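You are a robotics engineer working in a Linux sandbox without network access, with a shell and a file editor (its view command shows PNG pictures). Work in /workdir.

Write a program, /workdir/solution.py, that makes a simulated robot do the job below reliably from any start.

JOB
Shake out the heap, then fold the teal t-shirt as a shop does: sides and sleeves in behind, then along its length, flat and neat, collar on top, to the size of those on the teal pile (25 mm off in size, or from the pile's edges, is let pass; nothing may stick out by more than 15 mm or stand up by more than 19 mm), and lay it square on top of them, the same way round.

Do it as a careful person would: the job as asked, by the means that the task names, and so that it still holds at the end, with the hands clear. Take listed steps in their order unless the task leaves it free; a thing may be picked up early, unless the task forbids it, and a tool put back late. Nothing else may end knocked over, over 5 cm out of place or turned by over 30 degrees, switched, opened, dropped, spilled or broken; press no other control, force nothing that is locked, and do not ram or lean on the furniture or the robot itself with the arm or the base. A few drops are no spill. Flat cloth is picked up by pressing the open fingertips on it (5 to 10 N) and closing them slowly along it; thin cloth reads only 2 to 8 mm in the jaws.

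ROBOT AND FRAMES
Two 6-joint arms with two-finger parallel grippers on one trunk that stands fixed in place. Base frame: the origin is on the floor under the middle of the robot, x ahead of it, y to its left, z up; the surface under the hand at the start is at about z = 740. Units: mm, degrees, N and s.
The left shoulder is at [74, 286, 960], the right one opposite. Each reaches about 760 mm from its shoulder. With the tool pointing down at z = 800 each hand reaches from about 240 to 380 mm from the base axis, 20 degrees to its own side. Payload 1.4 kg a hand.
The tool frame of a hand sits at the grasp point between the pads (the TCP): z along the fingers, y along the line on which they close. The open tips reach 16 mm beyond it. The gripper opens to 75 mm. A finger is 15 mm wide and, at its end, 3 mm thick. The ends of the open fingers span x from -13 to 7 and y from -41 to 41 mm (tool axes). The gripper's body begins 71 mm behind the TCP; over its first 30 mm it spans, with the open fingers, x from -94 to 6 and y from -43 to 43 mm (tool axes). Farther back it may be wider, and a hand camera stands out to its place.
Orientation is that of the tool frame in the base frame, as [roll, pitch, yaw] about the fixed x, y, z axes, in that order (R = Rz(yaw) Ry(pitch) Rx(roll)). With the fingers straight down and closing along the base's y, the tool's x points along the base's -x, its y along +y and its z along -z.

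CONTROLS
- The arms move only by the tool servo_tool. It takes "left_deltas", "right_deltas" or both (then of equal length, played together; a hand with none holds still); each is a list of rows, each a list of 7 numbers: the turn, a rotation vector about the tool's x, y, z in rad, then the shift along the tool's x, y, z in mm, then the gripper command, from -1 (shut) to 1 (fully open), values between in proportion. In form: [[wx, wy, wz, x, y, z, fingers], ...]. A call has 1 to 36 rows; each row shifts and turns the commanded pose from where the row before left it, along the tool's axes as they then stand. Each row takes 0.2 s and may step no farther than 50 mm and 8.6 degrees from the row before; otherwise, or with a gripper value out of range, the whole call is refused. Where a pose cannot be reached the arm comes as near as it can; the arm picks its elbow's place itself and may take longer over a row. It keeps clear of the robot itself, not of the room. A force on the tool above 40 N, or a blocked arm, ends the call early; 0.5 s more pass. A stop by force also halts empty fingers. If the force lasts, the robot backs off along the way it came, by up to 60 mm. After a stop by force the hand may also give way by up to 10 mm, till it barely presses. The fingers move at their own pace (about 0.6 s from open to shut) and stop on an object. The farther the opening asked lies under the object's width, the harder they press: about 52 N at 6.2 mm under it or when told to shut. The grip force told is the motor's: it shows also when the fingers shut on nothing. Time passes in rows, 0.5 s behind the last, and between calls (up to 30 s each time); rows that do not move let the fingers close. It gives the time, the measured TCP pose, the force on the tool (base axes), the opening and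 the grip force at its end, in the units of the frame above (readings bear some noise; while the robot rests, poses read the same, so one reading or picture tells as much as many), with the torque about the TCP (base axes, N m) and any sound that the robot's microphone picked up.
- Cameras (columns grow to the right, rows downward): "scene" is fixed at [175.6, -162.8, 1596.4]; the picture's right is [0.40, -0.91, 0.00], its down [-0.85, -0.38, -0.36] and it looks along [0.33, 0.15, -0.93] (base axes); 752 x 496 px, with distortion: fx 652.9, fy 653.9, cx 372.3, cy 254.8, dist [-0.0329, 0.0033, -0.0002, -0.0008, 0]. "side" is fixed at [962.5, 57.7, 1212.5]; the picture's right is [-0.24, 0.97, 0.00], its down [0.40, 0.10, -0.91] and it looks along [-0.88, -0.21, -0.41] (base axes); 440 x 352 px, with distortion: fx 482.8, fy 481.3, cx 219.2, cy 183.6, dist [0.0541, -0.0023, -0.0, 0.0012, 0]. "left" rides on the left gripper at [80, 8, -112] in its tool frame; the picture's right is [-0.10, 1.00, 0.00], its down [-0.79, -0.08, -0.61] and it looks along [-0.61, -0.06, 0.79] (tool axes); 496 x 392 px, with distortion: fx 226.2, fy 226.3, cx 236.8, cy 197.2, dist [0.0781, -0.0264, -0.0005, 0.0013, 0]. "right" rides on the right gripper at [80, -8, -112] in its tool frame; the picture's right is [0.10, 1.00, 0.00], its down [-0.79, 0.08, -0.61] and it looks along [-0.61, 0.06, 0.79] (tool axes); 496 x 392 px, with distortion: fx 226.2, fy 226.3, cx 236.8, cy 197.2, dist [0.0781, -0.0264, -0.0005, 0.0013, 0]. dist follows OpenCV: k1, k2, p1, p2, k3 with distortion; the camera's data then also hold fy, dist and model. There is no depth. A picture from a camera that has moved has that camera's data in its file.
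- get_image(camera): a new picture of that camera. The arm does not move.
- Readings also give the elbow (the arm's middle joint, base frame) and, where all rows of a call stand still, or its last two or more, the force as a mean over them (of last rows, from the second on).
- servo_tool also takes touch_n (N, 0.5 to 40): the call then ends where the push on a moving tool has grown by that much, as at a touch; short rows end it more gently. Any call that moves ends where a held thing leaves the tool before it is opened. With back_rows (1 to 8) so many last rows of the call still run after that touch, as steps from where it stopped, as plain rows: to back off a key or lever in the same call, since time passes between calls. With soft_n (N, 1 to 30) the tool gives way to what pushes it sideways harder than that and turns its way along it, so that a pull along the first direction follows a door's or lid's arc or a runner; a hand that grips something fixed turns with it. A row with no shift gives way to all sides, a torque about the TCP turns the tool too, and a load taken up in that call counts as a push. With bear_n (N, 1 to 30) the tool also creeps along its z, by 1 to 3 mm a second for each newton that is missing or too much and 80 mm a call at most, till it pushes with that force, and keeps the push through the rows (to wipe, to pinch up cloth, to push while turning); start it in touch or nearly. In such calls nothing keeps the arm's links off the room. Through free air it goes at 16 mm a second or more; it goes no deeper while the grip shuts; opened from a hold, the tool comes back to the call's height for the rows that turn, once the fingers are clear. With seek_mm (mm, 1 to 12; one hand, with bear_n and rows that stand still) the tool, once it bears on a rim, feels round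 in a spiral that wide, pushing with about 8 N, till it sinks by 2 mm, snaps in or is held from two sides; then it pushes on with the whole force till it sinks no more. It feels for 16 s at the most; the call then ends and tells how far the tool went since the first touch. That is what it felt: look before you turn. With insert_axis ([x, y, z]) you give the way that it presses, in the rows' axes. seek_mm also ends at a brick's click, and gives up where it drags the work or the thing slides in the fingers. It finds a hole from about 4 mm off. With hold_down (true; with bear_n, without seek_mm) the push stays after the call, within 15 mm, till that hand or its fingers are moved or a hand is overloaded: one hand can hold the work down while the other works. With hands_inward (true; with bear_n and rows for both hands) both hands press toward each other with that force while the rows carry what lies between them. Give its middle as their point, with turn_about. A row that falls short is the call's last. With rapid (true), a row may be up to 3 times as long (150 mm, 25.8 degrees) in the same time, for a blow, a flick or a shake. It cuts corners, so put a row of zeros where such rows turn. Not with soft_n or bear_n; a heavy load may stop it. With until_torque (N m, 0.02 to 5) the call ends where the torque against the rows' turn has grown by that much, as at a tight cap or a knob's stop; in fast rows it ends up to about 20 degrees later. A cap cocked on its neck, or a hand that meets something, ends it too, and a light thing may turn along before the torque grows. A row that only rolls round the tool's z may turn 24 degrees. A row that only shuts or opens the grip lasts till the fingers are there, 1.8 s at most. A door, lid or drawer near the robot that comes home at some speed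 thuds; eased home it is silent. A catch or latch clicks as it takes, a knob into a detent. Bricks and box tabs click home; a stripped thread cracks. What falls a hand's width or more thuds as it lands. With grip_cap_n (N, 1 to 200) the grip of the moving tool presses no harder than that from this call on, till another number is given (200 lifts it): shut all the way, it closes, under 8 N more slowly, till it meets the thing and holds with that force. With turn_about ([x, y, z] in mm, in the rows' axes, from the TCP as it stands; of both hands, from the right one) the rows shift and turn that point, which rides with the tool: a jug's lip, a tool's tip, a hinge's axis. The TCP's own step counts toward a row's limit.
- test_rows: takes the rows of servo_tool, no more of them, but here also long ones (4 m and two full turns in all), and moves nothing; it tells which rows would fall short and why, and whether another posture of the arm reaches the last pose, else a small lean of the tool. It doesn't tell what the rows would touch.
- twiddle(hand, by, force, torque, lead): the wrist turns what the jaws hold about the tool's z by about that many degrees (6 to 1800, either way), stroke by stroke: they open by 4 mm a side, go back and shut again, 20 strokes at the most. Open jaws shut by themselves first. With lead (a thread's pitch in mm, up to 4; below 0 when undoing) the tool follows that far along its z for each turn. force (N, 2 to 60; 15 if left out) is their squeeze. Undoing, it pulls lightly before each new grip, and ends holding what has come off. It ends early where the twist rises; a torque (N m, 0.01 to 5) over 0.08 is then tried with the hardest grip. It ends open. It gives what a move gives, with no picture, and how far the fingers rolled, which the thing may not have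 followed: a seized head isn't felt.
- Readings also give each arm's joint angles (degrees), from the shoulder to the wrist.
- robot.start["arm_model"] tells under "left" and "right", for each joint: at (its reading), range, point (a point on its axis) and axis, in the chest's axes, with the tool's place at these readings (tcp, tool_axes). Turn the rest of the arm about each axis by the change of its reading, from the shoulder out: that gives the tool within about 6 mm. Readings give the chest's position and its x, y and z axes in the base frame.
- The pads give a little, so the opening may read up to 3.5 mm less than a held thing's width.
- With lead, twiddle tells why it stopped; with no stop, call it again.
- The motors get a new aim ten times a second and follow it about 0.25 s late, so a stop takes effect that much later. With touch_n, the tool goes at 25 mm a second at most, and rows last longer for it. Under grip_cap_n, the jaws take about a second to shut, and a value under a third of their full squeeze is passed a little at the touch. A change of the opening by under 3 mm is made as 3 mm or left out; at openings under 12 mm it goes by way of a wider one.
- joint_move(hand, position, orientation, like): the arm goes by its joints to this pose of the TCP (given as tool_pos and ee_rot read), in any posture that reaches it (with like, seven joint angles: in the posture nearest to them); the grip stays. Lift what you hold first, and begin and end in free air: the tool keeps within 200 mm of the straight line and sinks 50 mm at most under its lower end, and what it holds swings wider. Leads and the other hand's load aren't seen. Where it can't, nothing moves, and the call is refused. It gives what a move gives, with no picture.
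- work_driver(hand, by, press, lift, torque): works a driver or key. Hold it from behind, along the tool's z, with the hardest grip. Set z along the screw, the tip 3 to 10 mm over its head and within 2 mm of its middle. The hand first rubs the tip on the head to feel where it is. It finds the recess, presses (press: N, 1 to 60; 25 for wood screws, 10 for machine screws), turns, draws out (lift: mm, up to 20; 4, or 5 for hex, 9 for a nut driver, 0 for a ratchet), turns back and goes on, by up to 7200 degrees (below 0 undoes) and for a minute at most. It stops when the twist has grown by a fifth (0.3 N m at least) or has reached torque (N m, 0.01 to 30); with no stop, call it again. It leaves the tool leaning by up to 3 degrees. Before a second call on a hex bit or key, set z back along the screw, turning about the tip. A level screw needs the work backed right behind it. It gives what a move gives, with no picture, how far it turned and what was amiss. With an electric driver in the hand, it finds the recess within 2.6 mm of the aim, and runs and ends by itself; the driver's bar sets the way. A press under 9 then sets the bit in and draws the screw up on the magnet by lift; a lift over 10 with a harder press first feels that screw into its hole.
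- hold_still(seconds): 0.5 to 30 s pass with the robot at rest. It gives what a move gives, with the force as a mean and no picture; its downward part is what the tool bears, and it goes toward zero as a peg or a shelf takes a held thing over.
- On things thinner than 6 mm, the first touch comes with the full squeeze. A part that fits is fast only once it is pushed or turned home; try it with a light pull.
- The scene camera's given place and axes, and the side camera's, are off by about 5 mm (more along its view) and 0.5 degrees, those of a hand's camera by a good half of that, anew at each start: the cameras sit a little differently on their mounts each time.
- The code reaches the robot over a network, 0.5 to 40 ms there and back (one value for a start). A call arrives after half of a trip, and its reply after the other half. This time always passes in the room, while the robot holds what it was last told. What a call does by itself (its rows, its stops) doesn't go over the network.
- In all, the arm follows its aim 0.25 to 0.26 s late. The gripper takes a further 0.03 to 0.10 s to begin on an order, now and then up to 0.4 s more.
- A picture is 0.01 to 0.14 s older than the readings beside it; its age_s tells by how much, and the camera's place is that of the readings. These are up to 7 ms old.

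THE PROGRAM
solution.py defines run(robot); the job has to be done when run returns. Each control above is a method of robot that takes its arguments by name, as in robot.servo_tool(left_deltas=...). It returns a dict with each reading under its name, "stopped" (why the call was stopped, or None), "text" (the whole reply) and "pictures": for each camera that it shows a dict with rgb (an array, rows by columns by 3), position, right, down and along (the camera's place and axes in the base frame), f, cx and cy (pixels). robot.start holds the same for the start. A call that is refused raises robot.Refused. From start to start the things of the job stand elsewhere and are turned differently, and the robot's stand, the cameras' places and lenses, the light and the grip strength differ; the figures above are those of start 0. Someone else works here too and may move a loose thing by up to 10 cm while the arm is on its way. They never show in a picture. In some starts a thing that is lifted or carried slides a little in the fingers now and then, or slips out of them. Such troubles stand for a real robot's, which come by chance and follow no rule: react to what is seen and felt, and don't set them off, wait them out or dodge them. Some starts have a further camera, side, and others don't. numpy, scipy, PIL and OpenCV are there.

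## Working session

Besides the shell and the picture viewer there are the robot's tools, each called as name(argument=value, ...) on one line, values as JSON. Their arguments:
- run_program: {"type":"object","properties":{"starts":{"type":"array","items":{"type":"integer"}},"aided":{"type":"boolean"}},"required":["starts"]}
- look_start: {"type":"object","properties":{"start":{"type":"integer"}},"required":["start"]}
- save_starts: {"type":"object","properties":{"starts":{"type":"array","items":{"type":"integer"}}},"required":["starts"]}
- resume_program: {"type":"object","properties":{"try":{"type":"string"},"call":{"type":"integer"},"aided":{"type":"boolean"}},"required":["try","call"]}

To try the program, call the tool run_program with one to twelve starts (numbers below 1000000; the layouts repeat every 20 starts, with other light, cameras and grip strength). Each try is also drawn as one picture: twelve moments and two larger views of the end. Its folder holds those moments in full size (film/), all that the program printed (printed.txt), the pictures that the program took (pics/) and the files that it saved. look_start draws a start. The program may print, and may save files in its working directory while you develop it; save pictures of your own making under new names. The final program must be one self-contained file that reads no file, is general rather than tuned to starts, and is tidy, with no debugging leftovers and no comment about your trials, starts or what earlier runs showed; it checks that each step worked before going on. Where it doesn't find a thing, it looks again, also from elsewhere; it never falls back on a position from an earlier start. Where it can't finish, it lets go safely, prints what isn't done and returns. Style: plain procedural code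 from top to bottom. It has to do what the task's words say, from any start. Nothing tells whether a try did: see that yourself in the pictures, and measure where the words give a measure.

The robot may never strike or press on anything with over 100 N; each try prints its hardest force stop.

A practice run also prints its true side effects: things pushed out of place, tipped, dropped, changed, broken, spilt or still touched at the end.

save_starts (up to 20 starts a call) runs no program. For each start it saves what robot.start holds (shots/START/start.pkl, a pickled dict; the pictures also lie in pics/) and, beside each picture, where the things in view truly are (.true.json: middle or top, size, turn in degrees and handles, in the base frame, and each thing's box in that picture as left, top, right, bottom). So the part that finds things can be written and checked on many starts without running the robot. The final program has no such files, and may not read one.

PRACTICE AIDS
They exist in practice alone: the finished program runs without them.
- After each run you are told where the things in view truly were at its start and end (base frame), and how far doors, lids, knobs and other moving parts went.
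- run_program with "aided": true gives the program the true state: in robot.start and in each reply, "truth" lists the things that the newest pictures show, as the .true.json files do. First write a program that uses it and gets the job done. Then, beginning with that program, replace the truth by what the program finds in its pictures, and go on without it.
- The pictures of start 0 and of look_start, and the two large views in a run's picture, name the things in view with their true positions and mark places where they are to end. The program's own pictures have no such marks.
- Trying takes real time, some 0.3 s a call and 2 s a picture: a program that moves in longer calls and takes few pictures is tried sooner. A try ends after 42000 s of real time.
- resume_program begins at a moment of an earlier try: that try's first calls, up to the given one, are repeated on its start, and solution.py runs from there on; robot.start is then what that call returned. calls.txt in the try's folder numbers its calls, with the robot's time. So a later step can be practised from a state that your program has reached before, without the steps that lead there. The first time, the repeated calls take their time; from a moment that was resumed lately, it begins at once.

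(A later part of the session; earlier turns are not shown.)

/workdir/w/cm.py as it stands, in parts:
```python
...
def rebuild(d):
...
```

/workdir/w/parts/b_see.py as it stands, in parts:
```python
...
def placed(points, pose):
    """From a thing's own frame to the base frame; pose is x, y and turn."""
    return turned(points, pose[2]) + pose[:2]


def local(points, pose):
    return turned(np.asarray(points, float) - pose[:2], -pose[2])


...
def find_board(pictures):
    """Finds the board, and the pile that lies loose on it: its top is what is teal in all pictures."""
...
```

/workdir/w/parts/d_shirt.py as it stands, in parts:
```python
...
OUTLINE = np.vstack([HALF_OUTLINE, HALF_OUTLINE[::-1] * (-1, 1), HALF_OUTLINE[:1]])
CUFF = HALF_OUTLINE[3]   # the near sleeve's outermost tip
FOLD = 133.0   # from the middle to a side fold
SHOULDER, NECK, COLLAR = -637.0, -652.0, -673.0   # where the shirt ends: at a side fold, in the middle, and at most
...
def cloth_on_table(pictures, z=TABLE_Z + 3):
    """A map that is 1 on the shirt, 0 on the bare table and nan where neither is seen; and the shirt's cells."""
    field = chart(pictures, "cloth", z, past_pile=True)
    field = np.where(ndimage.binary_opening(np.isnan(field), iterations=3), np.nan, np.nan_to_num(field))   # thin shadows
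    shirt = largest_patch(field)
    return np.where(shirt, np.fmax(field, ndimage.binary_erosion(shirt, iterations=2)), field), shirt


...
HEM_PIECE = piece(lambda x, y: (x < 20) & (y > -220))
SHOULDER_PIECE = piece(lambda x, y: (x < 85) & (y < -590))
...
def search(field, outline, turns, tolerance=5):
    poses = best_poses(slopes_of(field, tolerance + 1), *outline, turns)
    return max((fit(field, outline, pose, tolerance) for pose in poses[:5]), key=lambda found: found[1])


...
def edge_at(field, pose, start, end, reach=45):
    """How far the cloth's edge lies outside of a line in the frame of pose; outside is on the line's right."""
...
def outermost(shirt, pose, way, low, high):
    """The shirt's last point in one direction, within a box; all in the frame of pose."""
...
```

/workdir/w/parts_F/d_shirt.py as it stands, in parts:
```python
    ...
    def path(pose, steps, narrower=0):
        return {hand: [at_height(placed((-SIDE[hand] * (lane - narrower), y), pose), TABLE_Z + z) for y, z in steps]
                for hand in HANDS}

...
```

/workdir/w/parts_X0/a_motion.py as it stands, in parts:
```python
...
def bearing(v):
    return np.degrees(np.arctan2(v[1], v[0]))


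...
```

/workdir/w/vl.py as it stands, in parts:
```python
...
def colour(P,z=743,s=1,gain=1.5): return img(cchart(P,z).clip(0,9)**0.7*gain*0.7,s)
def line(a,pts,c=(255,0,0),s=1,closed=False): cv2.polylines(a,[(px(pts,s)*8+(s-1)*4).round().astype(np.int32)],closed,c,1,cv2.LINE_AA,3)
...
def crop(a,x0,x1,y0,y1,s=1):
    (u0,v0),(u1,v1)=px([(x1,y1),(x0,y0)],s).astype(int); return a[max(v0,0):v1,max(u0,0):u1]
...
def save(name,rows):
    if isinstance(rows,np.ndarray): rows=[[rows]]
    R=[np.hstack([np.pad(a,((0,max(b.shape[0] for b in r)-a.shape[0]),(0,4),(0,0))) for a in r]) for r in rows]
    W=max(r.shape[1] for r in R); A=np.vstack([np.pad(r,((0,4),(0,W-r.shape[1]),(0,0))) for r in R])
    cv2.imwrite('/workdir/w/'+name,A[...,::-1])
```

run_program(starts=[333,321,323,325,327,330,332,335,336,337,338,339])

```text
start 333: the program ran to its end; ended at 1062 s after 795 calls; force stops 0; side effects: none; picture: runs/094_start333/film.png
truly, at the start (base frame, mm): teal t-shirt middle [526.0, 46.0, 784.0], its own corners (two of the hem, then the upper outer ends) [[502.0, 137.0, 744.0], [546.0, 39.0, 742.0], [389.0, 103.0, 752.0], [573.0, 124.0, 741.0]], the middle of its top edge [514.0, -67.0, 745.0], 12% lying open
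truly, at the end (base frame, mm): teal t-shirt middle [536.0, -359.0, 799.0], its own corners (two of the hem, then the upper outer ends) [[633.0, -283.0, 794.0], [632.0, -356.0, 792.0], [617.0, -281.0, 805.0], [584.0, -393.0, 801.0]], the middle of its top edge [725.0, -278.0, 790.0], 29% lying open; folded teal t-shirt middle [558.0, -347.0, 777.0], turned -68.0 degrees; folded teal t-shirt middle [565.0, -347.0, 758.0], turned -71.0 degrees; shirt board middle [568.0, -347.0, 744.0], turned -69.0 degrees
truly, parts that move: smoked cupboard door turns from 0 (shut) to 110 (open) degrees: 0 at the start, 0 to 0 on the way, 0 at the end
fold_second_side: the first side is not folded in neatly

start 321: the program ran to its end; ended at 557 s after 434 calls; force stops 0; side effects: none; picture: runs/094_start321/film.png
truly, at the start (base frame, mm): teal t-shirt middle [451.0, -127.0, 784.0], its own corners (two of the hem, then the upper outer ends) [[447.0, -221.0, 744.0], [434.0, -114.0, 742.0], [566.0, -222.0, 752.0], [383.0, -187.0, 741.0]], the middle of its top edge [497.0, -22.0, 745.0], 12% lying open; folded teal t-shirt middle [357.0, -501.0, 777.0], turned -97.0 degrees; folded teal t-shirt middle [362.0, -507.0, 758.0], turned -100.0 degrees; shirt board middle [364.0, -506.0, 744.0], turned -99.0 degrees
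truly, at the end (base frame, mm): teal t-shirt middle [339.0, -502.0, 800.0], its own corners (two of the hem, then the upper outer ends) [[447.0, -499.0, 792.0], [431.0, -594.0, 791.0], [426.0, -461.0, 802.0], [373.0, -533.0, 801.0]], the middle of its top edge [532.0, -527.0, 789.0], 29% lying open; folded teal t-shirt middle [360.0, -505.0, 777.0], turned -96.0 degrees; folded teal t-shirt middle [366.0, -511.0, 758.0], turned -99.0 degrees; shirt board middle [368.0, -509.0, 744.0], turned -97.0 degrees; smoked cupboard door middle [-28.0, 483.0, 1228.0], turned to 0.0 degrees (shut 0.0, open 110.0)
truly, parts that move: smoked cupboard door turns from 0 (shut) to 110 (open) degrees: 0 at the start, 0 to 0 on the way, 0 at the end

start 323: the program ran to its end; ended at 689 s after 521 calls; force stops 0; side effects: none; picture: runs/094_start323/film.png
truly, at the start (base frame, mm): teal t-shirt middle [503.0, -74.0, 784.0], its own corners (two of the hem, then the upper outer ends) [[500.0, 20.0, 744.0], [521.0, -86.0, 742.0], [382.0, 13.0, 752.0], [566.0, -8.0, 741.0]], the middle of its top edge [465.0, -182.0, 745.0], 12% lying open; folded teal t-shirt middle [392.0, -472.0, 777.0], turned -86.0 degrees; folded teal t-shirt middle [398.0, -477.0, 758.0], turned -89.0 degrees; shirt board middle [400.0, -475.0, 744.0], turned -88.0 degrees; smoked cupboard door middle [-67.0, 484.0, 1228.0], turned to 0.0 degrees (shut 0.0, open 110.0)
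truly, at the end (base frame, mm): teal t-shirt middle [359.0, -457.0, 799.0], its own corners (two of the hem, then the upper outer ends) [[481.0, -402.0, 791.0], [441.0, -446.0, 796.0], [461.0, -411.0, 804.0], [376.0, -460.0, 796.0]], the middle of its top edge [560.0, -460.0, 789.0], 30% lying open; folded teal t-shirt middle [381.0, -454.0, 777.0], turned -91.0 degrees; folded teal t-shirt middle [387.0, -460.0, 758.0], turned -94.0 degrees; shirt board middle [389.0, -457.0, 744.0], turned -92.0 degrees
truly, parts that move: smoked cupboard door turns from 0 (shut) to 110 (open) degrees: 0 at the start, 0 to 0 on the way, 0 at the end

start 325: the program ran to its end; ended at 530 s after 418 calls; force stops 0; side effects: none; picture: runs/094_start325/film.png
truly, at the start (base frame, mm): teal t-shirt middle [487.0, -131.0, 784.0], its own corners (two of the hem, then the upper outer ends) [[493.0, -37.0, 744.0], [504.0, -144.0, 742.0], [375.0, -33.0, 752.0], [557.0, -71.0, 741.0]], the middle of its top edge [440.0, -235.0, 745.0], 12% lying open; smoked cupboard door middle [-28.0, 478.0, 1228.0], turned to 0.0 degrees (shut 0.0, open 110.0)
truly, at the end (base frame, mm): teal t-shirt middle [327.0, -539.0, 799.0], its own corners (two of the hem, then the upper outer ends) [[465.0, -493.0, 796.0], [413.0, -571.0, 797.0], [445.0, -514.0, 806.0], [310.0, -545.0, 802.0]], the middle of its top edge [522.0, -588.0, 791.0], 30% lying open; folded teal t-shirt middle [344.0, -541.0, 777.0], turned -99.0 degrees; folded teal t-shirt middle [349.0, -548.0, 758.0], turned -102.0 degrees; smoked cupboard door middle [-28.0, 478.0, 1228.0], turned to 0.0 degrees (shut 0.0, open 110.0); shirt board middle [351.0, -546.0, 744.0], turned -100.0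 degrees
truly, parts that move: smoked cupboard door turns from 0 (shut) to 110 (open) degrees: 0 at the start, 0 to 0 on the way, 0 at the end

start 327: the program ran to its end; ended at 573 s after 440 calls; force stops 0; side effects: none; picture: runs/094_start327/film.png
truly, at the start (base frame, mm): teal t-shirt middle [452.0, -151.0, 784.0], its own corners (two of the hem, then the upper outer ends) [[442.0, -245.0, 744.0], [436.0, -137.0, 742.0], [560.0, -255.0, 752.0], [380.0, -207.0, 741.0]], the middle of its top edge [505.0, -50.0, 745.0], 12% lying open; folded teal t-shirt middle [326.0, -578.0, 777.0], turned -88.0 degrees; folded teal t-shirt middle [333.0, -583.0, 758.0], turned -90.0 degrees; shirt board middle [334.0, -582.0, 744.0], turned -89.0 degrees
truly, at the end (base frame, mm): teal t-shirt middle [299.0, -567.0, 798.0], its own corners (two of the hem, then the upper outer ends) [[408.0, -551.0, 794.0], [410.0, -638.0, 793.0], [361.0, -506.0, 801.0], [353.0, -605.0, 801.0]], the middle of its top edge [495.0, -581.0, 789.0], 29% lying open; smoked cupboard door middle [16.0, 490.0, 1228.0], turned to 0.0 degrees (shut 0.0, open 110.0); folded teal t-shirt middle [318.0, -578.0, 777.0], turned -92.0 degrees; folded teal t-shirt middle [323.0, -586.0, 758.0], turned -95.0 degrees
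truly, parts that move: smoked cupboard door turns from 0 (shut) to 110 (open) degrees: 0 at the start, 0 to 0 on the way, 0 at the end

start 330: the program ran to its end; ended at 1256 s after 924 calls; force stops 0; side effects: none; picture: runs/094_start330/film.png
truly, at the start (base frame, mm): teal t-shirt middle [538.0, 20.0, 784.0], its own corners (two of the hem, then the upper outer ends) [[517.0, 112.0, 744.0], [558.0, 12.0, 742.0], [403.0, 83.0, 752.0], [588.0, 97.0, 741.0]], the middle of its top edge [521.0, -93.0, 745.0], 12% lying open; folded teal t-shirt middle [494.0, -395.0, 777.0], turned -74.0 degrees; folded teal t-shirt middle [502.0, -399.0, 758.0], turned -77.0 degrees; shirt board middle [503.0, -397.0, 744.0], turned -75.0 degrees
truly, at the end (base frame, mm): teal t-shirt middle [458.0, -390.0, 800.0], its own corners (two of the hem, then the upper outer ends) [[595.0, -338.0, 797.0], [575.0, -392.0, 793.0], [541.0, -337.0, 797.0], [465.0, -399.0, 805.0]], the middle of its top edge [624.0, -317.0, 789.0], 28% lying open; folded teal t-shirt middle [488.0, -386.0, 777.0], turned -77.0 degrees; folded teal t-shirt middle [496.0, -391.0, 758.0], turned -79.0 degrees; shirt board middle [498.0, -390.0, 744.0], turned -77.0 degrees
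truly, parts that move: smoked cupboard door turns from 0 (shut) to 110 (open) degrees: 0 at the start, 0 to 0 on the way, 0 at the end
take_shoulders: the fingers did not pick up the cloth
fold_second_side: the shirt does not lie flat on its face

start 332: the program ran to its end; ended at 630 s after 500 calls; force stops 0; side effects: none; picture: runs/094_start332/film.png
truly, at the start (base frame, mm): teal t-shirt middle [468.0, 49.0, 784.0], its own corners (two of the hem, then the upper outer ends) [[500.0, -40.0, 744.0], [448.0, 55.0, 742.0], [610.0, 3.0, 752.0], [428.0, -33.0, 741.0]], the middle of its top edge [472.0, 163.0, 745.0], 12% lying open; folded teal t-shirt middle [536.0, -378.0, 777.0], turned -75.0 degrees; folded teal t-shirt middle [544.0, -382.0, 758.0], turned -78.0 degrees; shirt board middle [545.0, -380.0, 744.0], turned -77.0 degrees
truly, at the end (base frame, mm): teal t-shirt middle [511.0, -395.0, 799.0], its own corners (two of the hem, then the upper outer ends) [[619.0, -346.0, 794.0], [599.0, -426.0, 792.0], [601.0, -327.0, 802.0], [547.0, -447.0, 799.0]], the middle of its top edge [703.0, -332.0, 789.0], 29% lying open; folded teal t-shirt middle [531.0, -380.0, 777.0], turned -74.0 degrees; folded teal t-shirt middle [538.0, -382.0, 758.0], turned -77.0 degrees; shirt board middle [540.0, -380.0, 744.0], turned -76.0 degrees

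start 335: the program ran to its end; ended at 1513 s after 1086 calls; force stops 0; side effects: none; picture: runs/094_start335/film.png
truly, at the start (base frame, mm): teal t-shirt middle [462.0, -71.0, 784.0], its own corners (two of the hem, then the upper outer ends) [[471.0, -164.0, 744.0], [443.0, -60.0, 742.0], [588.0, -149.0, 752.0], [403.0, -140.0, 741.0]], the middle of its top edge [493.0, 39.0, 745.0], 12% lying open; folded teal t-shirt middle [406.0, -522.0, 777.0], turned -84.0 degrees
truly, at the end (base frame, mm): teal t-shirt middle [367.0, -519.0, 799.0], its own corners (two of the hem, then the upper outer ends) [[499.0, -472.0, 797.0], [484.0, -542.0, 792.0], [453.0, -455.0, 812.0], [349.0, -534.0, 794.0]], the middle of its top edge [559.0, -501.0, 789.0], 28% lying open; folded teal t-shirt middle [394.0, -520.0, 777.0], turned -86.0 degrees; folded teal t-shirt middle [400.0, -525.0, 758.0], turned -89.0 degrees; shirt board middle [402.0, -522.0, 744.0], turned -87.0 degrees
truly, parts that move: smoked cupboard door turns from 0 (shut) to 110 (open) degrees: 0 at the start, 0 to 0 on the way, 0 at the end
fold_length: the left hand has lost the cloth
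fold_second_side: the first side is not folded in neatly
fold_second_side: an edge of the shirt is not where it should be

start 336: the program ran to its end; ended at 540 s after 413 calls; force stops 0; side effects: none; picture: runs/094_start336/film.png
truly, at the start (base frame, mm): teal t-shirt middle [531.0, -40.0, 784.0], its own corners (two of the hem, then the upper outer ends) [[519.0, 53.0, 744.0], [550.0, -50.0, 742.0], [402.0, 34.0, 752.0], [587.0, 31.0, 741.0]], the middle of its top edge [504.0, -151.0, 745.0], 12% lying open; smoked cupboard door middle [-91.0, 459.0, 1228.0], turned to 0.0 degrees (shut 0.0, open 110.0)
truly, at the end (base frame, mm): teal t-shirt middle [448.0, -459.0, 800.0], its own corners (two of the hem, then the upper outer ends) [[561.0, -450.0, 796.0], [572.0, -553.0, 790.0], [525.0, -419.0, 813.0], [485.0, -487.0, 807.0]], the middle of its top edge [624.0, -454.0, 789.0], 28% lying open; folded teal t-shirt middle [469.0, -464.0, 777.0], turned -94.0 degrees; folded teal t-shirt middle [475.0, -470.0, 758.0], turned -97.0 degrees; shirt board middle [477.0, -465.0, 744.0], turned -95.0 degrees
truly, parts that move: smoked cupboard door turns from 0 (shut) to 110 (open) degrees: 0 at the start, 0 to 0 on the way, 0 at the end

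start 337: the program ran to its end; ended at 531 s after 409 calls; force stops 0; side effects: none; picture: runs/094_start337/film.png
truly, at the start (base frame, mm): teal t-shirt middle [477.0, -121.0, 784.0], its own corners (two of the hem, then the upper outer ends) [[478.0, -215.0, 744.0], [459.0, -109.0, 742.0], [596.0, -209.0, 752.0], [412.0, -185.0, 741.0]], the middle of its top edge [516.0, -13.0, 745.0], 12% lying open; folded teal t-shirt middle [410.0, -528.0, 777.0], turned -84.0 degrees; folded teal t-shirt middle [417.0, -533.0, 758.0], turned -86.0 degrees; shirt board middle [418.0, -531.0, 744.0], turned -85.0 degrees
truly, at the end (base frame, mm): teal t-shirt middle [390.0, -526.0, 799.0], its own corners (two of the hem, then the upper outer ends) [[519.0, -460.0, 794.0], [492.0, -518.0, 793.0], [476.0, -471.0, 808.0], [410.0, -531.0, 794.0]], the middle of its top edge [585.0, -508.0, 789.0], 29% lying open; folded teal t-shirt middle [412.0, -519.0, 777.0], turned -82.0 degrees; folded teal t-shirt middle [418.0, -525.0, 758.0], turned -85.0 degrees; shirt board middle [420.0, -522.0, 744.0], turned -83.0 degrees; smoked cupboard door middle [-40.0, 459.0, 1228.0], turned to 0.0 degrees (shut 0.0, open 110.0)
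truly, parts that move: smoked cupboard door turns from 0 (shut) to 110 (open) degrees: 0 at the start, 0 to 0 on the way, 0 at the end

start 338: the program ran to its end; ended at 638 s after 505 calls; force stops 0; side effects: none; picture: runs/094_start338/film.png
truly, at the start (base frame, mm): teal t-shirt middle [512.0, 26.0, 784.0], its own corners (two of the hem, then the upper outer ends) [[488.0, 117.0, 744.0], [533.0, 19.0, 742.0], [375.0, 83.0, 752.0], [559.0, 105.0, 741.0]], the middle of its top edge [501.0, -87.0, 745.0], 12% lying open; folded teal t-shirt middle [504.0, -418.0, 777.0], turned -70.0 degrees; folded teal t-shirt middle [511.0, -421.0, 758.0], turned -72.0 degrees; shirt board middle [513.0, -420.0, 744.0], turned -71.0 degrees
truly, at the end (base frame, mm): teal t-shirt middle [481.0, -411.0, 799.0], its own corners (two of the hem, then the upper outer ends) [[604.0, -325.0, 797.0], [608.0, -407.0, 792.0], [537.0, -338.0, 803.0], [477.0, -390.0, 802.0]], the middle of its top edge [643.0, -331.0, 789.0], 28% lying open; folded teal t-shirt middle [500.0, -402.0, 777.0], turned -72.0 degrees; folded teal t-shirt middle [508.0, -403.0, 758.0], turned -74.0 degrees; shirt board middle [512.0, -403.0, 744.0], turned -72.0 degrees
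truly, parts that move: smoked cupboard door turns from 0 (shut) to 110 (open) degrees: 0 at the start, 0 to 0 on the way, 0 at the end

start 339: the program ran to its end; ended at 1766 s after 1265 calls; force stops 0; side effects: none; picture: runs/094_start339/film.png
truly, at the start (base frame, mm): teal t-shirt middle [534.0, 63.0, 784.0], its own corners (two of the hem, then the upper outer ends) [[506.0, 153.0, 744.0], [555.0, 57.0, 742.0], [394.0, 115.0, 752.0], [578.0, 143.0, 741.0]], the middle of its top edge [527.0, -51.0, 745.0], 12% lying open; folded teal t-shirt middle [531.0, -369.0, 777.0], turned -70.0 degrees; folded teal t-shirt middle [539.0, -372.0, 758.0], turned -72.0 degrees; shirt board middle [540.0, -370.0, 744.0], turned -71.0 degrees
truly, at the end (base frame, mm): teal t-shirt middle [495.0, -369.0, 800.0], its own corners (two of the hem, then the upper outer ends) [[622.0, -321.0, 796.0], [616.0, -376.0, 792.0], [538.0, -303.0, 808.0], [510.0, -401.0, 801.0]], the middle of its top edge [666.0, -293.0, 789.0], 28% lying open; folded teal t-shirt middle [522.0, -362.0, 777.0], turned -72.0 degrees; folded teal t-shirt middle [530.0, -365.0, 758.0], turned -74.0 degrees; shirt board middle [532.0, -364.0, 744.0], turned -73.0 degrees
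truly, parts that move: smoked cupboard door turns from 0 (shut) to 110 (open) degrees: 0 at the start, 0 to 0 on the way, 0 at the end
fold_second_side: the first side is not folded in neatly
take_shoulders: the shirt would not open
fold_second_side: the first side is not folded in neatly
```

```bash
cd /workdir/w; pkill -f 'seq 1 400'; sort -k4 -n /tmp/mem.log | tail -1; for d in ../runs/094_*; do echo $d $(stat -c %y $d/calls.txt | cut -c12-19) $(ls -t $d/pics | head -1) $(stat -c %y $d/pics/$(ls -t $d/pics | head -1) | cut -c12-19); done; (python3 cm.py 094 321 323 325 327 330 332 > /dev/null & python3 cm.py 094 333 335 336 337 338 339 >/dev/null; wait); python3 cm.py 094
```

```text
bash: line 1285: setsid: command not found
../runs/094_start321 00:00:00 000_left.json 00:00:00
../runs/094_start323 00:00:00 000_left.json 00:00:00
../runs/094_start325 00:00:00 000_left.json 00:00:00
../runs/094_start327 00:00:00 000_left.json 00:00:00
../runs/094_start330 00:00:00 000_left.json 00:00:00
../runs/094_start332 00:00:00 000_left.json 00:00:00
../runs/094_start333 00:00:00 000_left.json 00:00:00
../runs/094_start335 00:00:00 000_left.json 00:00:00
../runs/094_start336 00:00:00 000_left.json 00:00:00
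../runs/094_start337 00:00:00 000_left.json 00:00:00
../runs/094_start338 00:00:00 000_left.json 00:00:00
../runs/094_start339 00:00:00 000_left.json 00:00:00
321 16 looks; board moved [ 4.3 -3.1  1.2]
   look 404_left.png pile [392.  -12.9   1.6]
   hands size [365. 286.] turn -2.0 beyond f,l,n,r [-13.   3.   4.   3.] print (98.0, -0.028541226215644585)
323 17 looks; board moved [-10.7  18.   -4.5]
   look 511_left.png pile [381.7   7.7   3.5]
   hands size [377. 297.] turn 2.0 beyond f,l,n,r [-2.  5. 12.  5.] print (107.0, -0.0012516469038215258)
325 16 looks; board moved [5.9 4.4 1.1]
   look 383_left.png pile [385.6  19.   -1.5]
   hands size [366. 302.] turn -2.5 beyond f,l,n,r [-6.  4.  1. 13.] print (92.0, -0.09987035086297612)
327 16 looks; board moved [-9.3 -2.  -4.6]
   look 407_left.png pile [401.2  11.9  -6.6]
   hands size [370. 290.] turn 2.5 beyond f,l,n,r [-10.   5.   6.   2.] print (102.5, 0.008143586419253137)
330 29 looks; board moved [-5.4  7.4 -2. ]
   look 888_left.png pile [380.8  25.1   5.3]
   hands size [359. 289.] turn 1.0 beyond f,l,n,r [-23.   6.  12.  -3.] print (98.0, -0.052239789196311275)
332 21 looks; board moved [-4.4  0.7  1.1]
   look 451_left.png pile [396.2  11.6   0.9]
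   hands size [378. 289.] turn 0.0 beyond f,l,n,r [-4. -5. 10.  8.] print (112.0, 0.08689064558629755)
333 27 looks; board moved [-9.8 -1.2  4.3]
   look 778_left.png pile [397.9  29.7  -0.4]
   hands size [372. 290.] turn 0.0 beyond f,l,n,r [-9. -5.  9.  9.] print (101.0, 0.10003523608174796)
335 31 looks; board moved [-12.4   3.1  -2.1]
   look 1069_left.png pile [374.9  44.9   4.3]
   hands size [367. 287.] turn -0.5 beyond f,l,n,r [-14.   5.   8.  -3.] print (99.0, 0.02353942144072719)
336 16 looks; board moved [1.2 8.3 2.1]
   look 380_left.png pile [381.5  34.9   2.6]
   hands size [356. 289.] turn 4.0 beyond f,l,n,r [-22.   8.   9.   4.] print (98.0, 0.15165505226480772)
337 16 looks; board moved [1.7 9.9 2.2]
   look 374_left.png pile [400.9  -8.3  -1. ]
   hands size [358. 289.] turn 0.0 beyond f,l,n,r [-19.  -8.   5.  11.] print (91.0, -0.052431289640592384)
338 21 looks; board moved [-0.6 16.7 -0.9]
   look 456_left.png pile [378.4  61.7   3.6]
   hands size [348. 286.] turn 2.5 beyond f,l,n,r [-24.   5.   1.   2.] print (90.0, 0.16219512195121982)
339 35 looks; board moved [-8.3  6.3 -1.6]
   look 1233_left.png pile [375.5  56.1   2.4]
   hands size [370. 279.] turn 2.0 beyond f,l,n,r [-15.  -2.  14.  -4.] print (97.5, 0.09453227931488759)
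rss 214.4609375
```

View /workdir/w/o.png

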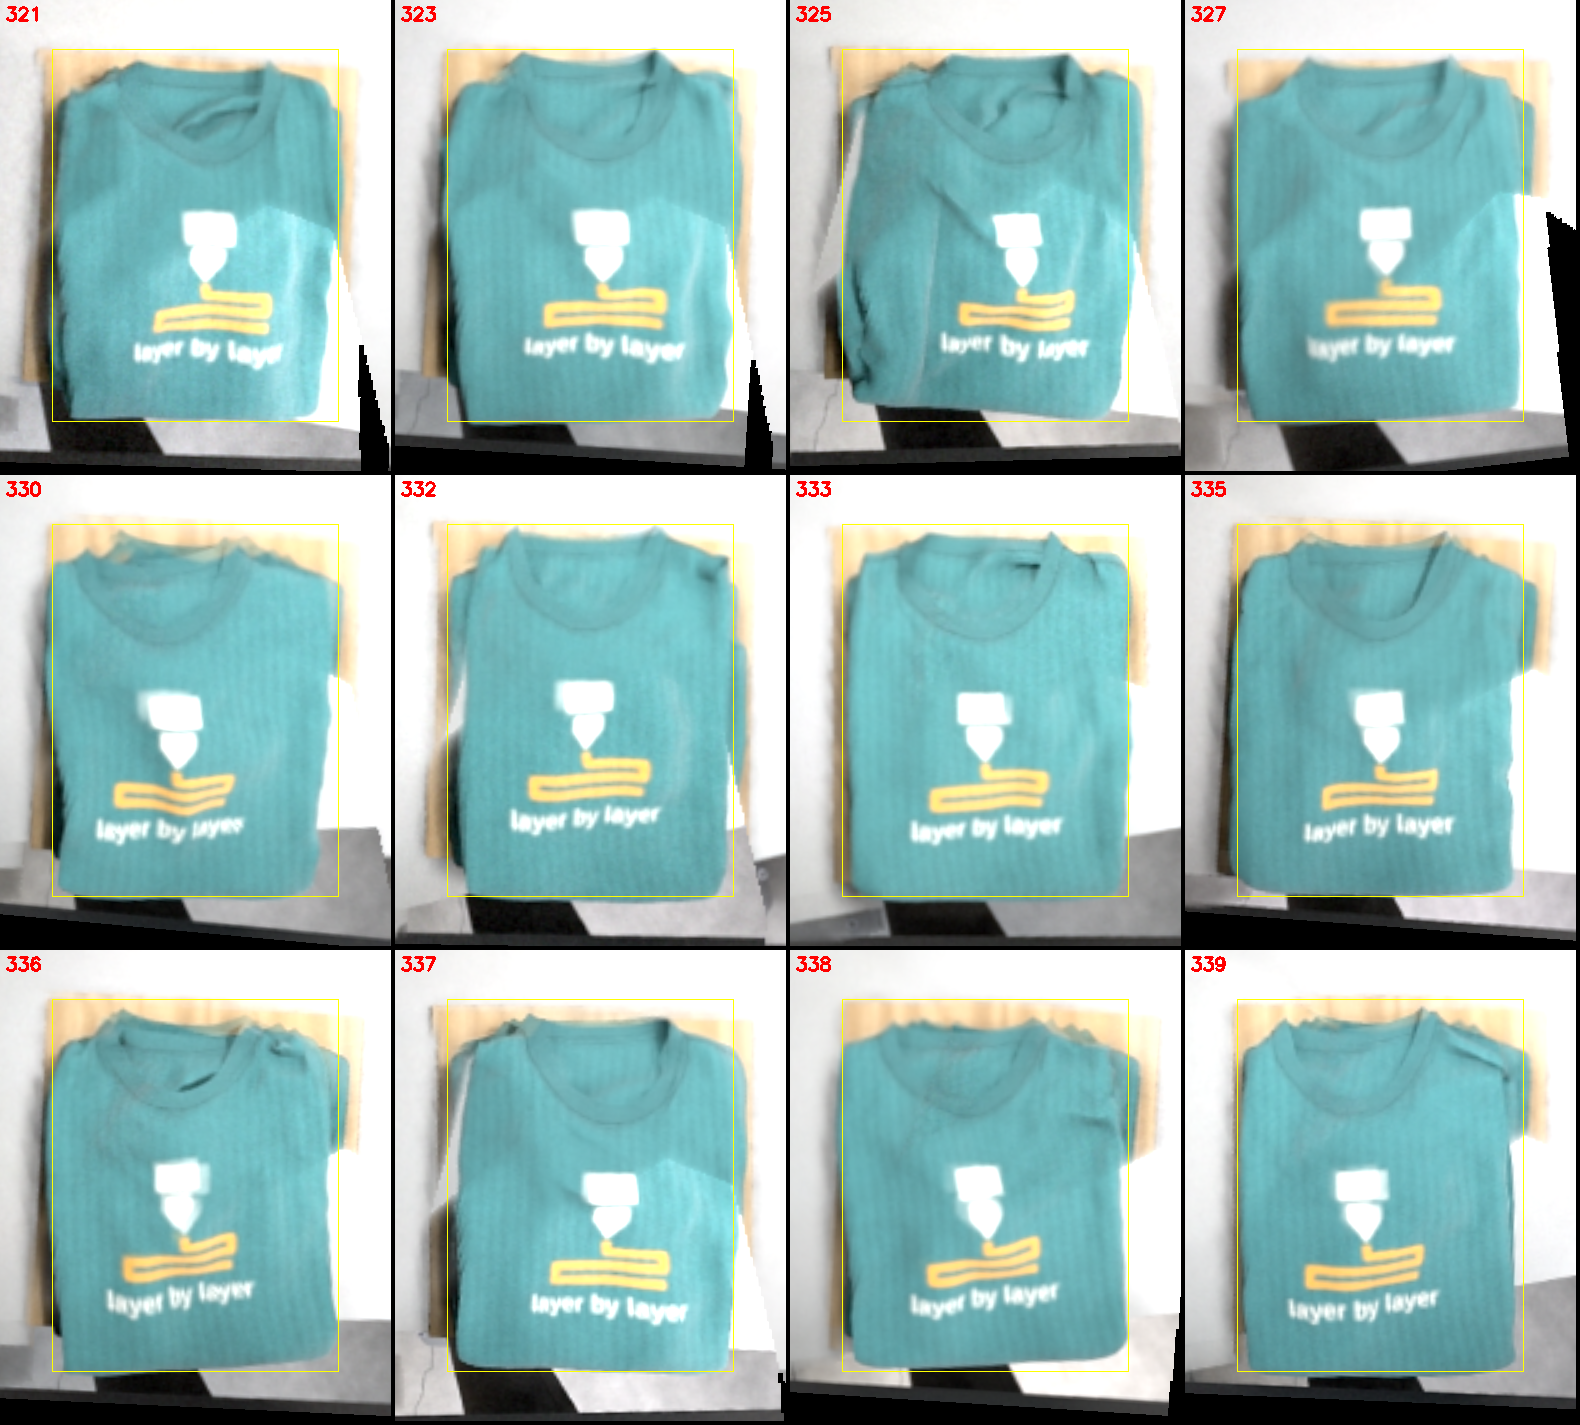

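```bash
cd /workdir/w; python3 - <<'E'
from vl import *
T={333:([536,-359,799],[[633,-283,794],[632,-356,792],[617,-281,805],[584,-393,801]],[725,-278,790],[558,-347,-68]),
321:([339,-502,800],[[447,-499,792],[431,-594,791],[426,-461,802],[373,-533,801]],[532,-527,789],[360,-505,-96]),
323:([359,-457,799],[[481,-402,791],[441,-446,796],[461,-411,804],[376,-460,796]],[560,-460,789],[381,-454,-91]),
325:([327,-539,799],[[465,-493,796],[413,-571,797],[445,-514,806],[310,-545,802]],[522,-588,791],[344,-541,-99]),
327:([299,-567,798],[[408,-551,794],[410,-638,793],[361,-506,801],[353,-605,801]],[495,-581,789],[318,-578,-92]),
330:([458,-390,800],[[595,-338,797],[575,-392,793],[541,-337,797],[465,-399,805]],[624,-317,789],[488,-386,-77]),
332:([511,-395,799],[[619,-346,794],[599,-426,792],[601,-327,802],[547,-447,799]],[703,-332,789],[531,-380,-74]),
335:([367,-519,799],[[499,-472,797],[484,-542,792],[453,-455,812],[349,-534,794]],[559,-501,789],[394,-520,-86]),
336:([448,-459,800],[[561,-450,796],[572,-553,790],[525,-419,813],[485,-487,807]],[624,-454,789],[469,-464,-94]),
337:([390,-526,799],[[519,-460,794],[492,-518,793],[476,-471,808],[410,-531,794]],[585,-508,789],[412,-519,-82]),
338:([481,-411,799],[[604,-325,797],[608,-407,792],[537,-338,803],[477,-390,802]],[643,-331,789],[500,-402,-72]),
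339:([495,-369,800],[[622,-321,796],[616,-376,792],[538,-303,808],[510,-401,801]],[666,-293,789],[522,-362,-72])}
for s,(m,c,n,p) in T.items():
    p=np.array(p,float)+(0,0,90); L=lambda q:local(np.array(q)[...,:2],p).round().astype(int).tolist()
    print(s,'mid',L(m),'neck',L(n),'corners',L(c))
E
cat > /tmp/b3.py <<'E'
from cm import *
import io,contextlib
ims=[]
for s in (333,330,335,339,321,323,325,327,332,336,337,338):
    F,kind,looks,get=rebuild(f'/workdir/runs/094_start{s}')
    for k,L in enumerate(looks):
        i=F.index(L[0])
        if k and kind[i-2:i]==['p','p'] and 'left' in F[i-1] and i>13:
            P=get(L); find_board(P); field,shirt=cloth_on_table(P)
            if shirt.sum()*6.25<150000: continue
            (hem,hs),(top,ts)=(search(field,o,range(-21,22,3)) for o in (HEM_PIECE,SHOULDER_PIECE))
            body=np.array([*hem[:2],bearing(hem[:2]-placed((0,NECK),top))-90])
            try: far=[FOLD+10+edge_at(field,body,(FOLD+10,y-60),(FOLD+10,y+60)) for y in (-100,-500)]
            except Trouble: far=None
            cuff=placed(outermost(shirt,body,(-1,0),(-450,-560),(0,-400)),body); sl=placed(CUFF,body)-cuff
            print(s,os.path.basename(L[0]),hem,round(hs,2),top,round(ts,2),far,sl,round(np.linalg.norm(sl)))
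            a=colour(P,743,1.25,1.3); line(a,placed(OUTLINE,body),s=1.25); a=np.ascontiguousarray(crop(a,280,950,-480,400,1.25)); cv2.putText(a,f'{s} {np.linalg.norm(sl):.0f}',(5,20),0,.6,(255,0,0),2); ims.append(a)
save('o.png',[ims[i:i+4] for i in range(0,len(ims),4)])
E
python3 - < /tmp/b3.py
```

```text
333 mid [-25, -3] neck [181, 1] corners [[94, 31], [65, -36], [79, 39], [7, -52]]
321 mid [-21, 1] neck [173, -4] corners [[86, 15], [80, -81], [61, 51], [16, -26]]
323 mid [-22, -3] neck [179, -3] corners [[99, 54], [60, 9], [79, 44], [-5, -6]]
325 mid [-17, -1] neck [183, -19] corners [[112, 66], [73, -19], [96, 42], [-33, -9]]
327 mid [-19, 10] neck [177, 3] corners [[89, 30], [94, -57], [40, 73], [36, -26]]
330 mid [-30, 3] neck [148, 37] corners [[115, 23], [83, -25], [63, 36], [-25, -7]]
332 mid [-23, -9] neck [179, -1] corners [[94, 8], [53, -63], [82, 32], [-3, -69]]
335 mid [-27, 3] neck [166, 7] corners [[108, 41], [88, -28], [63, 61], [-46, -11]]
336 mid [-21, 4] neck [154, 21] corners [[91, 20], [109, -82], [53, 49], [18, -22]]
337 mid [-23, -4] neck [173, -13] corners [[114, 44], [79, -10], [70, 39], [-4, -12]]
338 mid [-21, -3] neck [158, 23] corners [[123, 41], [101, -38], [55, 49], [-18, 19]]
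339 mid [-28, 2] neck [158, 21] corners [[108, 8], [85, -42], [33, 51], [-23, -33]]
333 263_left.png [673.  298.1  -2.5] 1.0 [665.2 295.9   0.8] 0.96 [142.0, 140.0] [-25. -19.] 31
333 569_left.png [693.3 307.1  -0.5] 0.95 [708.5 290.9  -2.1] 0.8 [130.0, 127.0] [10.7  7.4] 13
330 405_left.png [737.7 309.7  -2.6] 1.0 [673.8 354.1  -4.5] 0.82 [112.0, 179.0] [-72.5  86.9] 113
330 660_left.png [661.7 303.2  -1.7] 1.0 [625.4 300.7   4.6] 0.87 [157.0, 152.0] [-10.2  -6.2] 12
335 159_left.png [665.5 306.4  -0.6] 0.95 [645.7 297.9   2.2] 0.98 [151.0, 122.0] [-11.3  -0.5] 11
335 531_left.png [699.6 276.9  -6.1] 0.97 [580.7 343.4   7.5] 0.64 [124.0, 125.0] [-31.6  46.1] 56
335 697_left.png [606.  293.8   4.4] 1.0 [635.8 278.2   2.4] 0.91 None [-13.4  13.1] 19
335 861_left.png [687.6 308.   -2.1] 0.98 [677.7 299.2  -1. ] 0.93 [137.0, 130.0] [ 6.1 19.4] 20
339 179_left.png [664.5 297.3  -1.3] 1.0 [659.3 285.7   0.5] 0.98 [163.0, 149.0] [-56.  29.] 63
339 861_left.png [627.  300.1   3.1] 0.97 [623.5 292.3   5.9] 0.93 [181.0, 145.0] [-47.7  49.9] 69
339 1026_left.png [669.8 286.4  -2.4] 1.0 [660.2 278.5   1.4] 0.98 [158.0, 141.0] [ 3.4 13.6] 14
321 187_left.png [643.9 282.5   3.3] 0.78 [702.6 282.3  -2.7] 0.93 [172.0, 134.0] [-11.6 -21.2] 24
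323 292_left.png [720.6 294.3  -5.3] 0.9 [744.3 275.7  -5.6] 0.8 [113.0, 107.0] [11.2  0.3] 11
325 163_left.png [673.5 280.7   1.8] 1.0 [727.5 263.   -4.2] 0.93 [122.0, 122.0] [  1.7 -11.7] 12
327 190_left.png [654.7 265.4   1.3] 1.0 [645.3 260.9   3.4] 0.96 [156.0, 123.0] [-7.4 16.4] 18
332 181_left.png [657.2 311.6   2.8] 0.92 [685.5 299.7   0.3] 0.96 [150.0, 141.0] [4.9 4.1] 6
336 161_left.png [634.2 299.4  -0.5] 1.0 [647.  296.5  -0.9] 1.0 [176.0, 155.0] [-22.3 -12.1] 25
337 157_left.png [699.1 301.7  -2.9] 0.88 [704.6 291.2  -3. ] 0.96 [130.0, 118.0] [-2.9  2.5] 4
338 238_left.png [674.  312.9  -3.8] 1.0 [664.2 307.3  -1.3] 1.0 [144.0, 143.0] [-19.8  -7.2] 21
```

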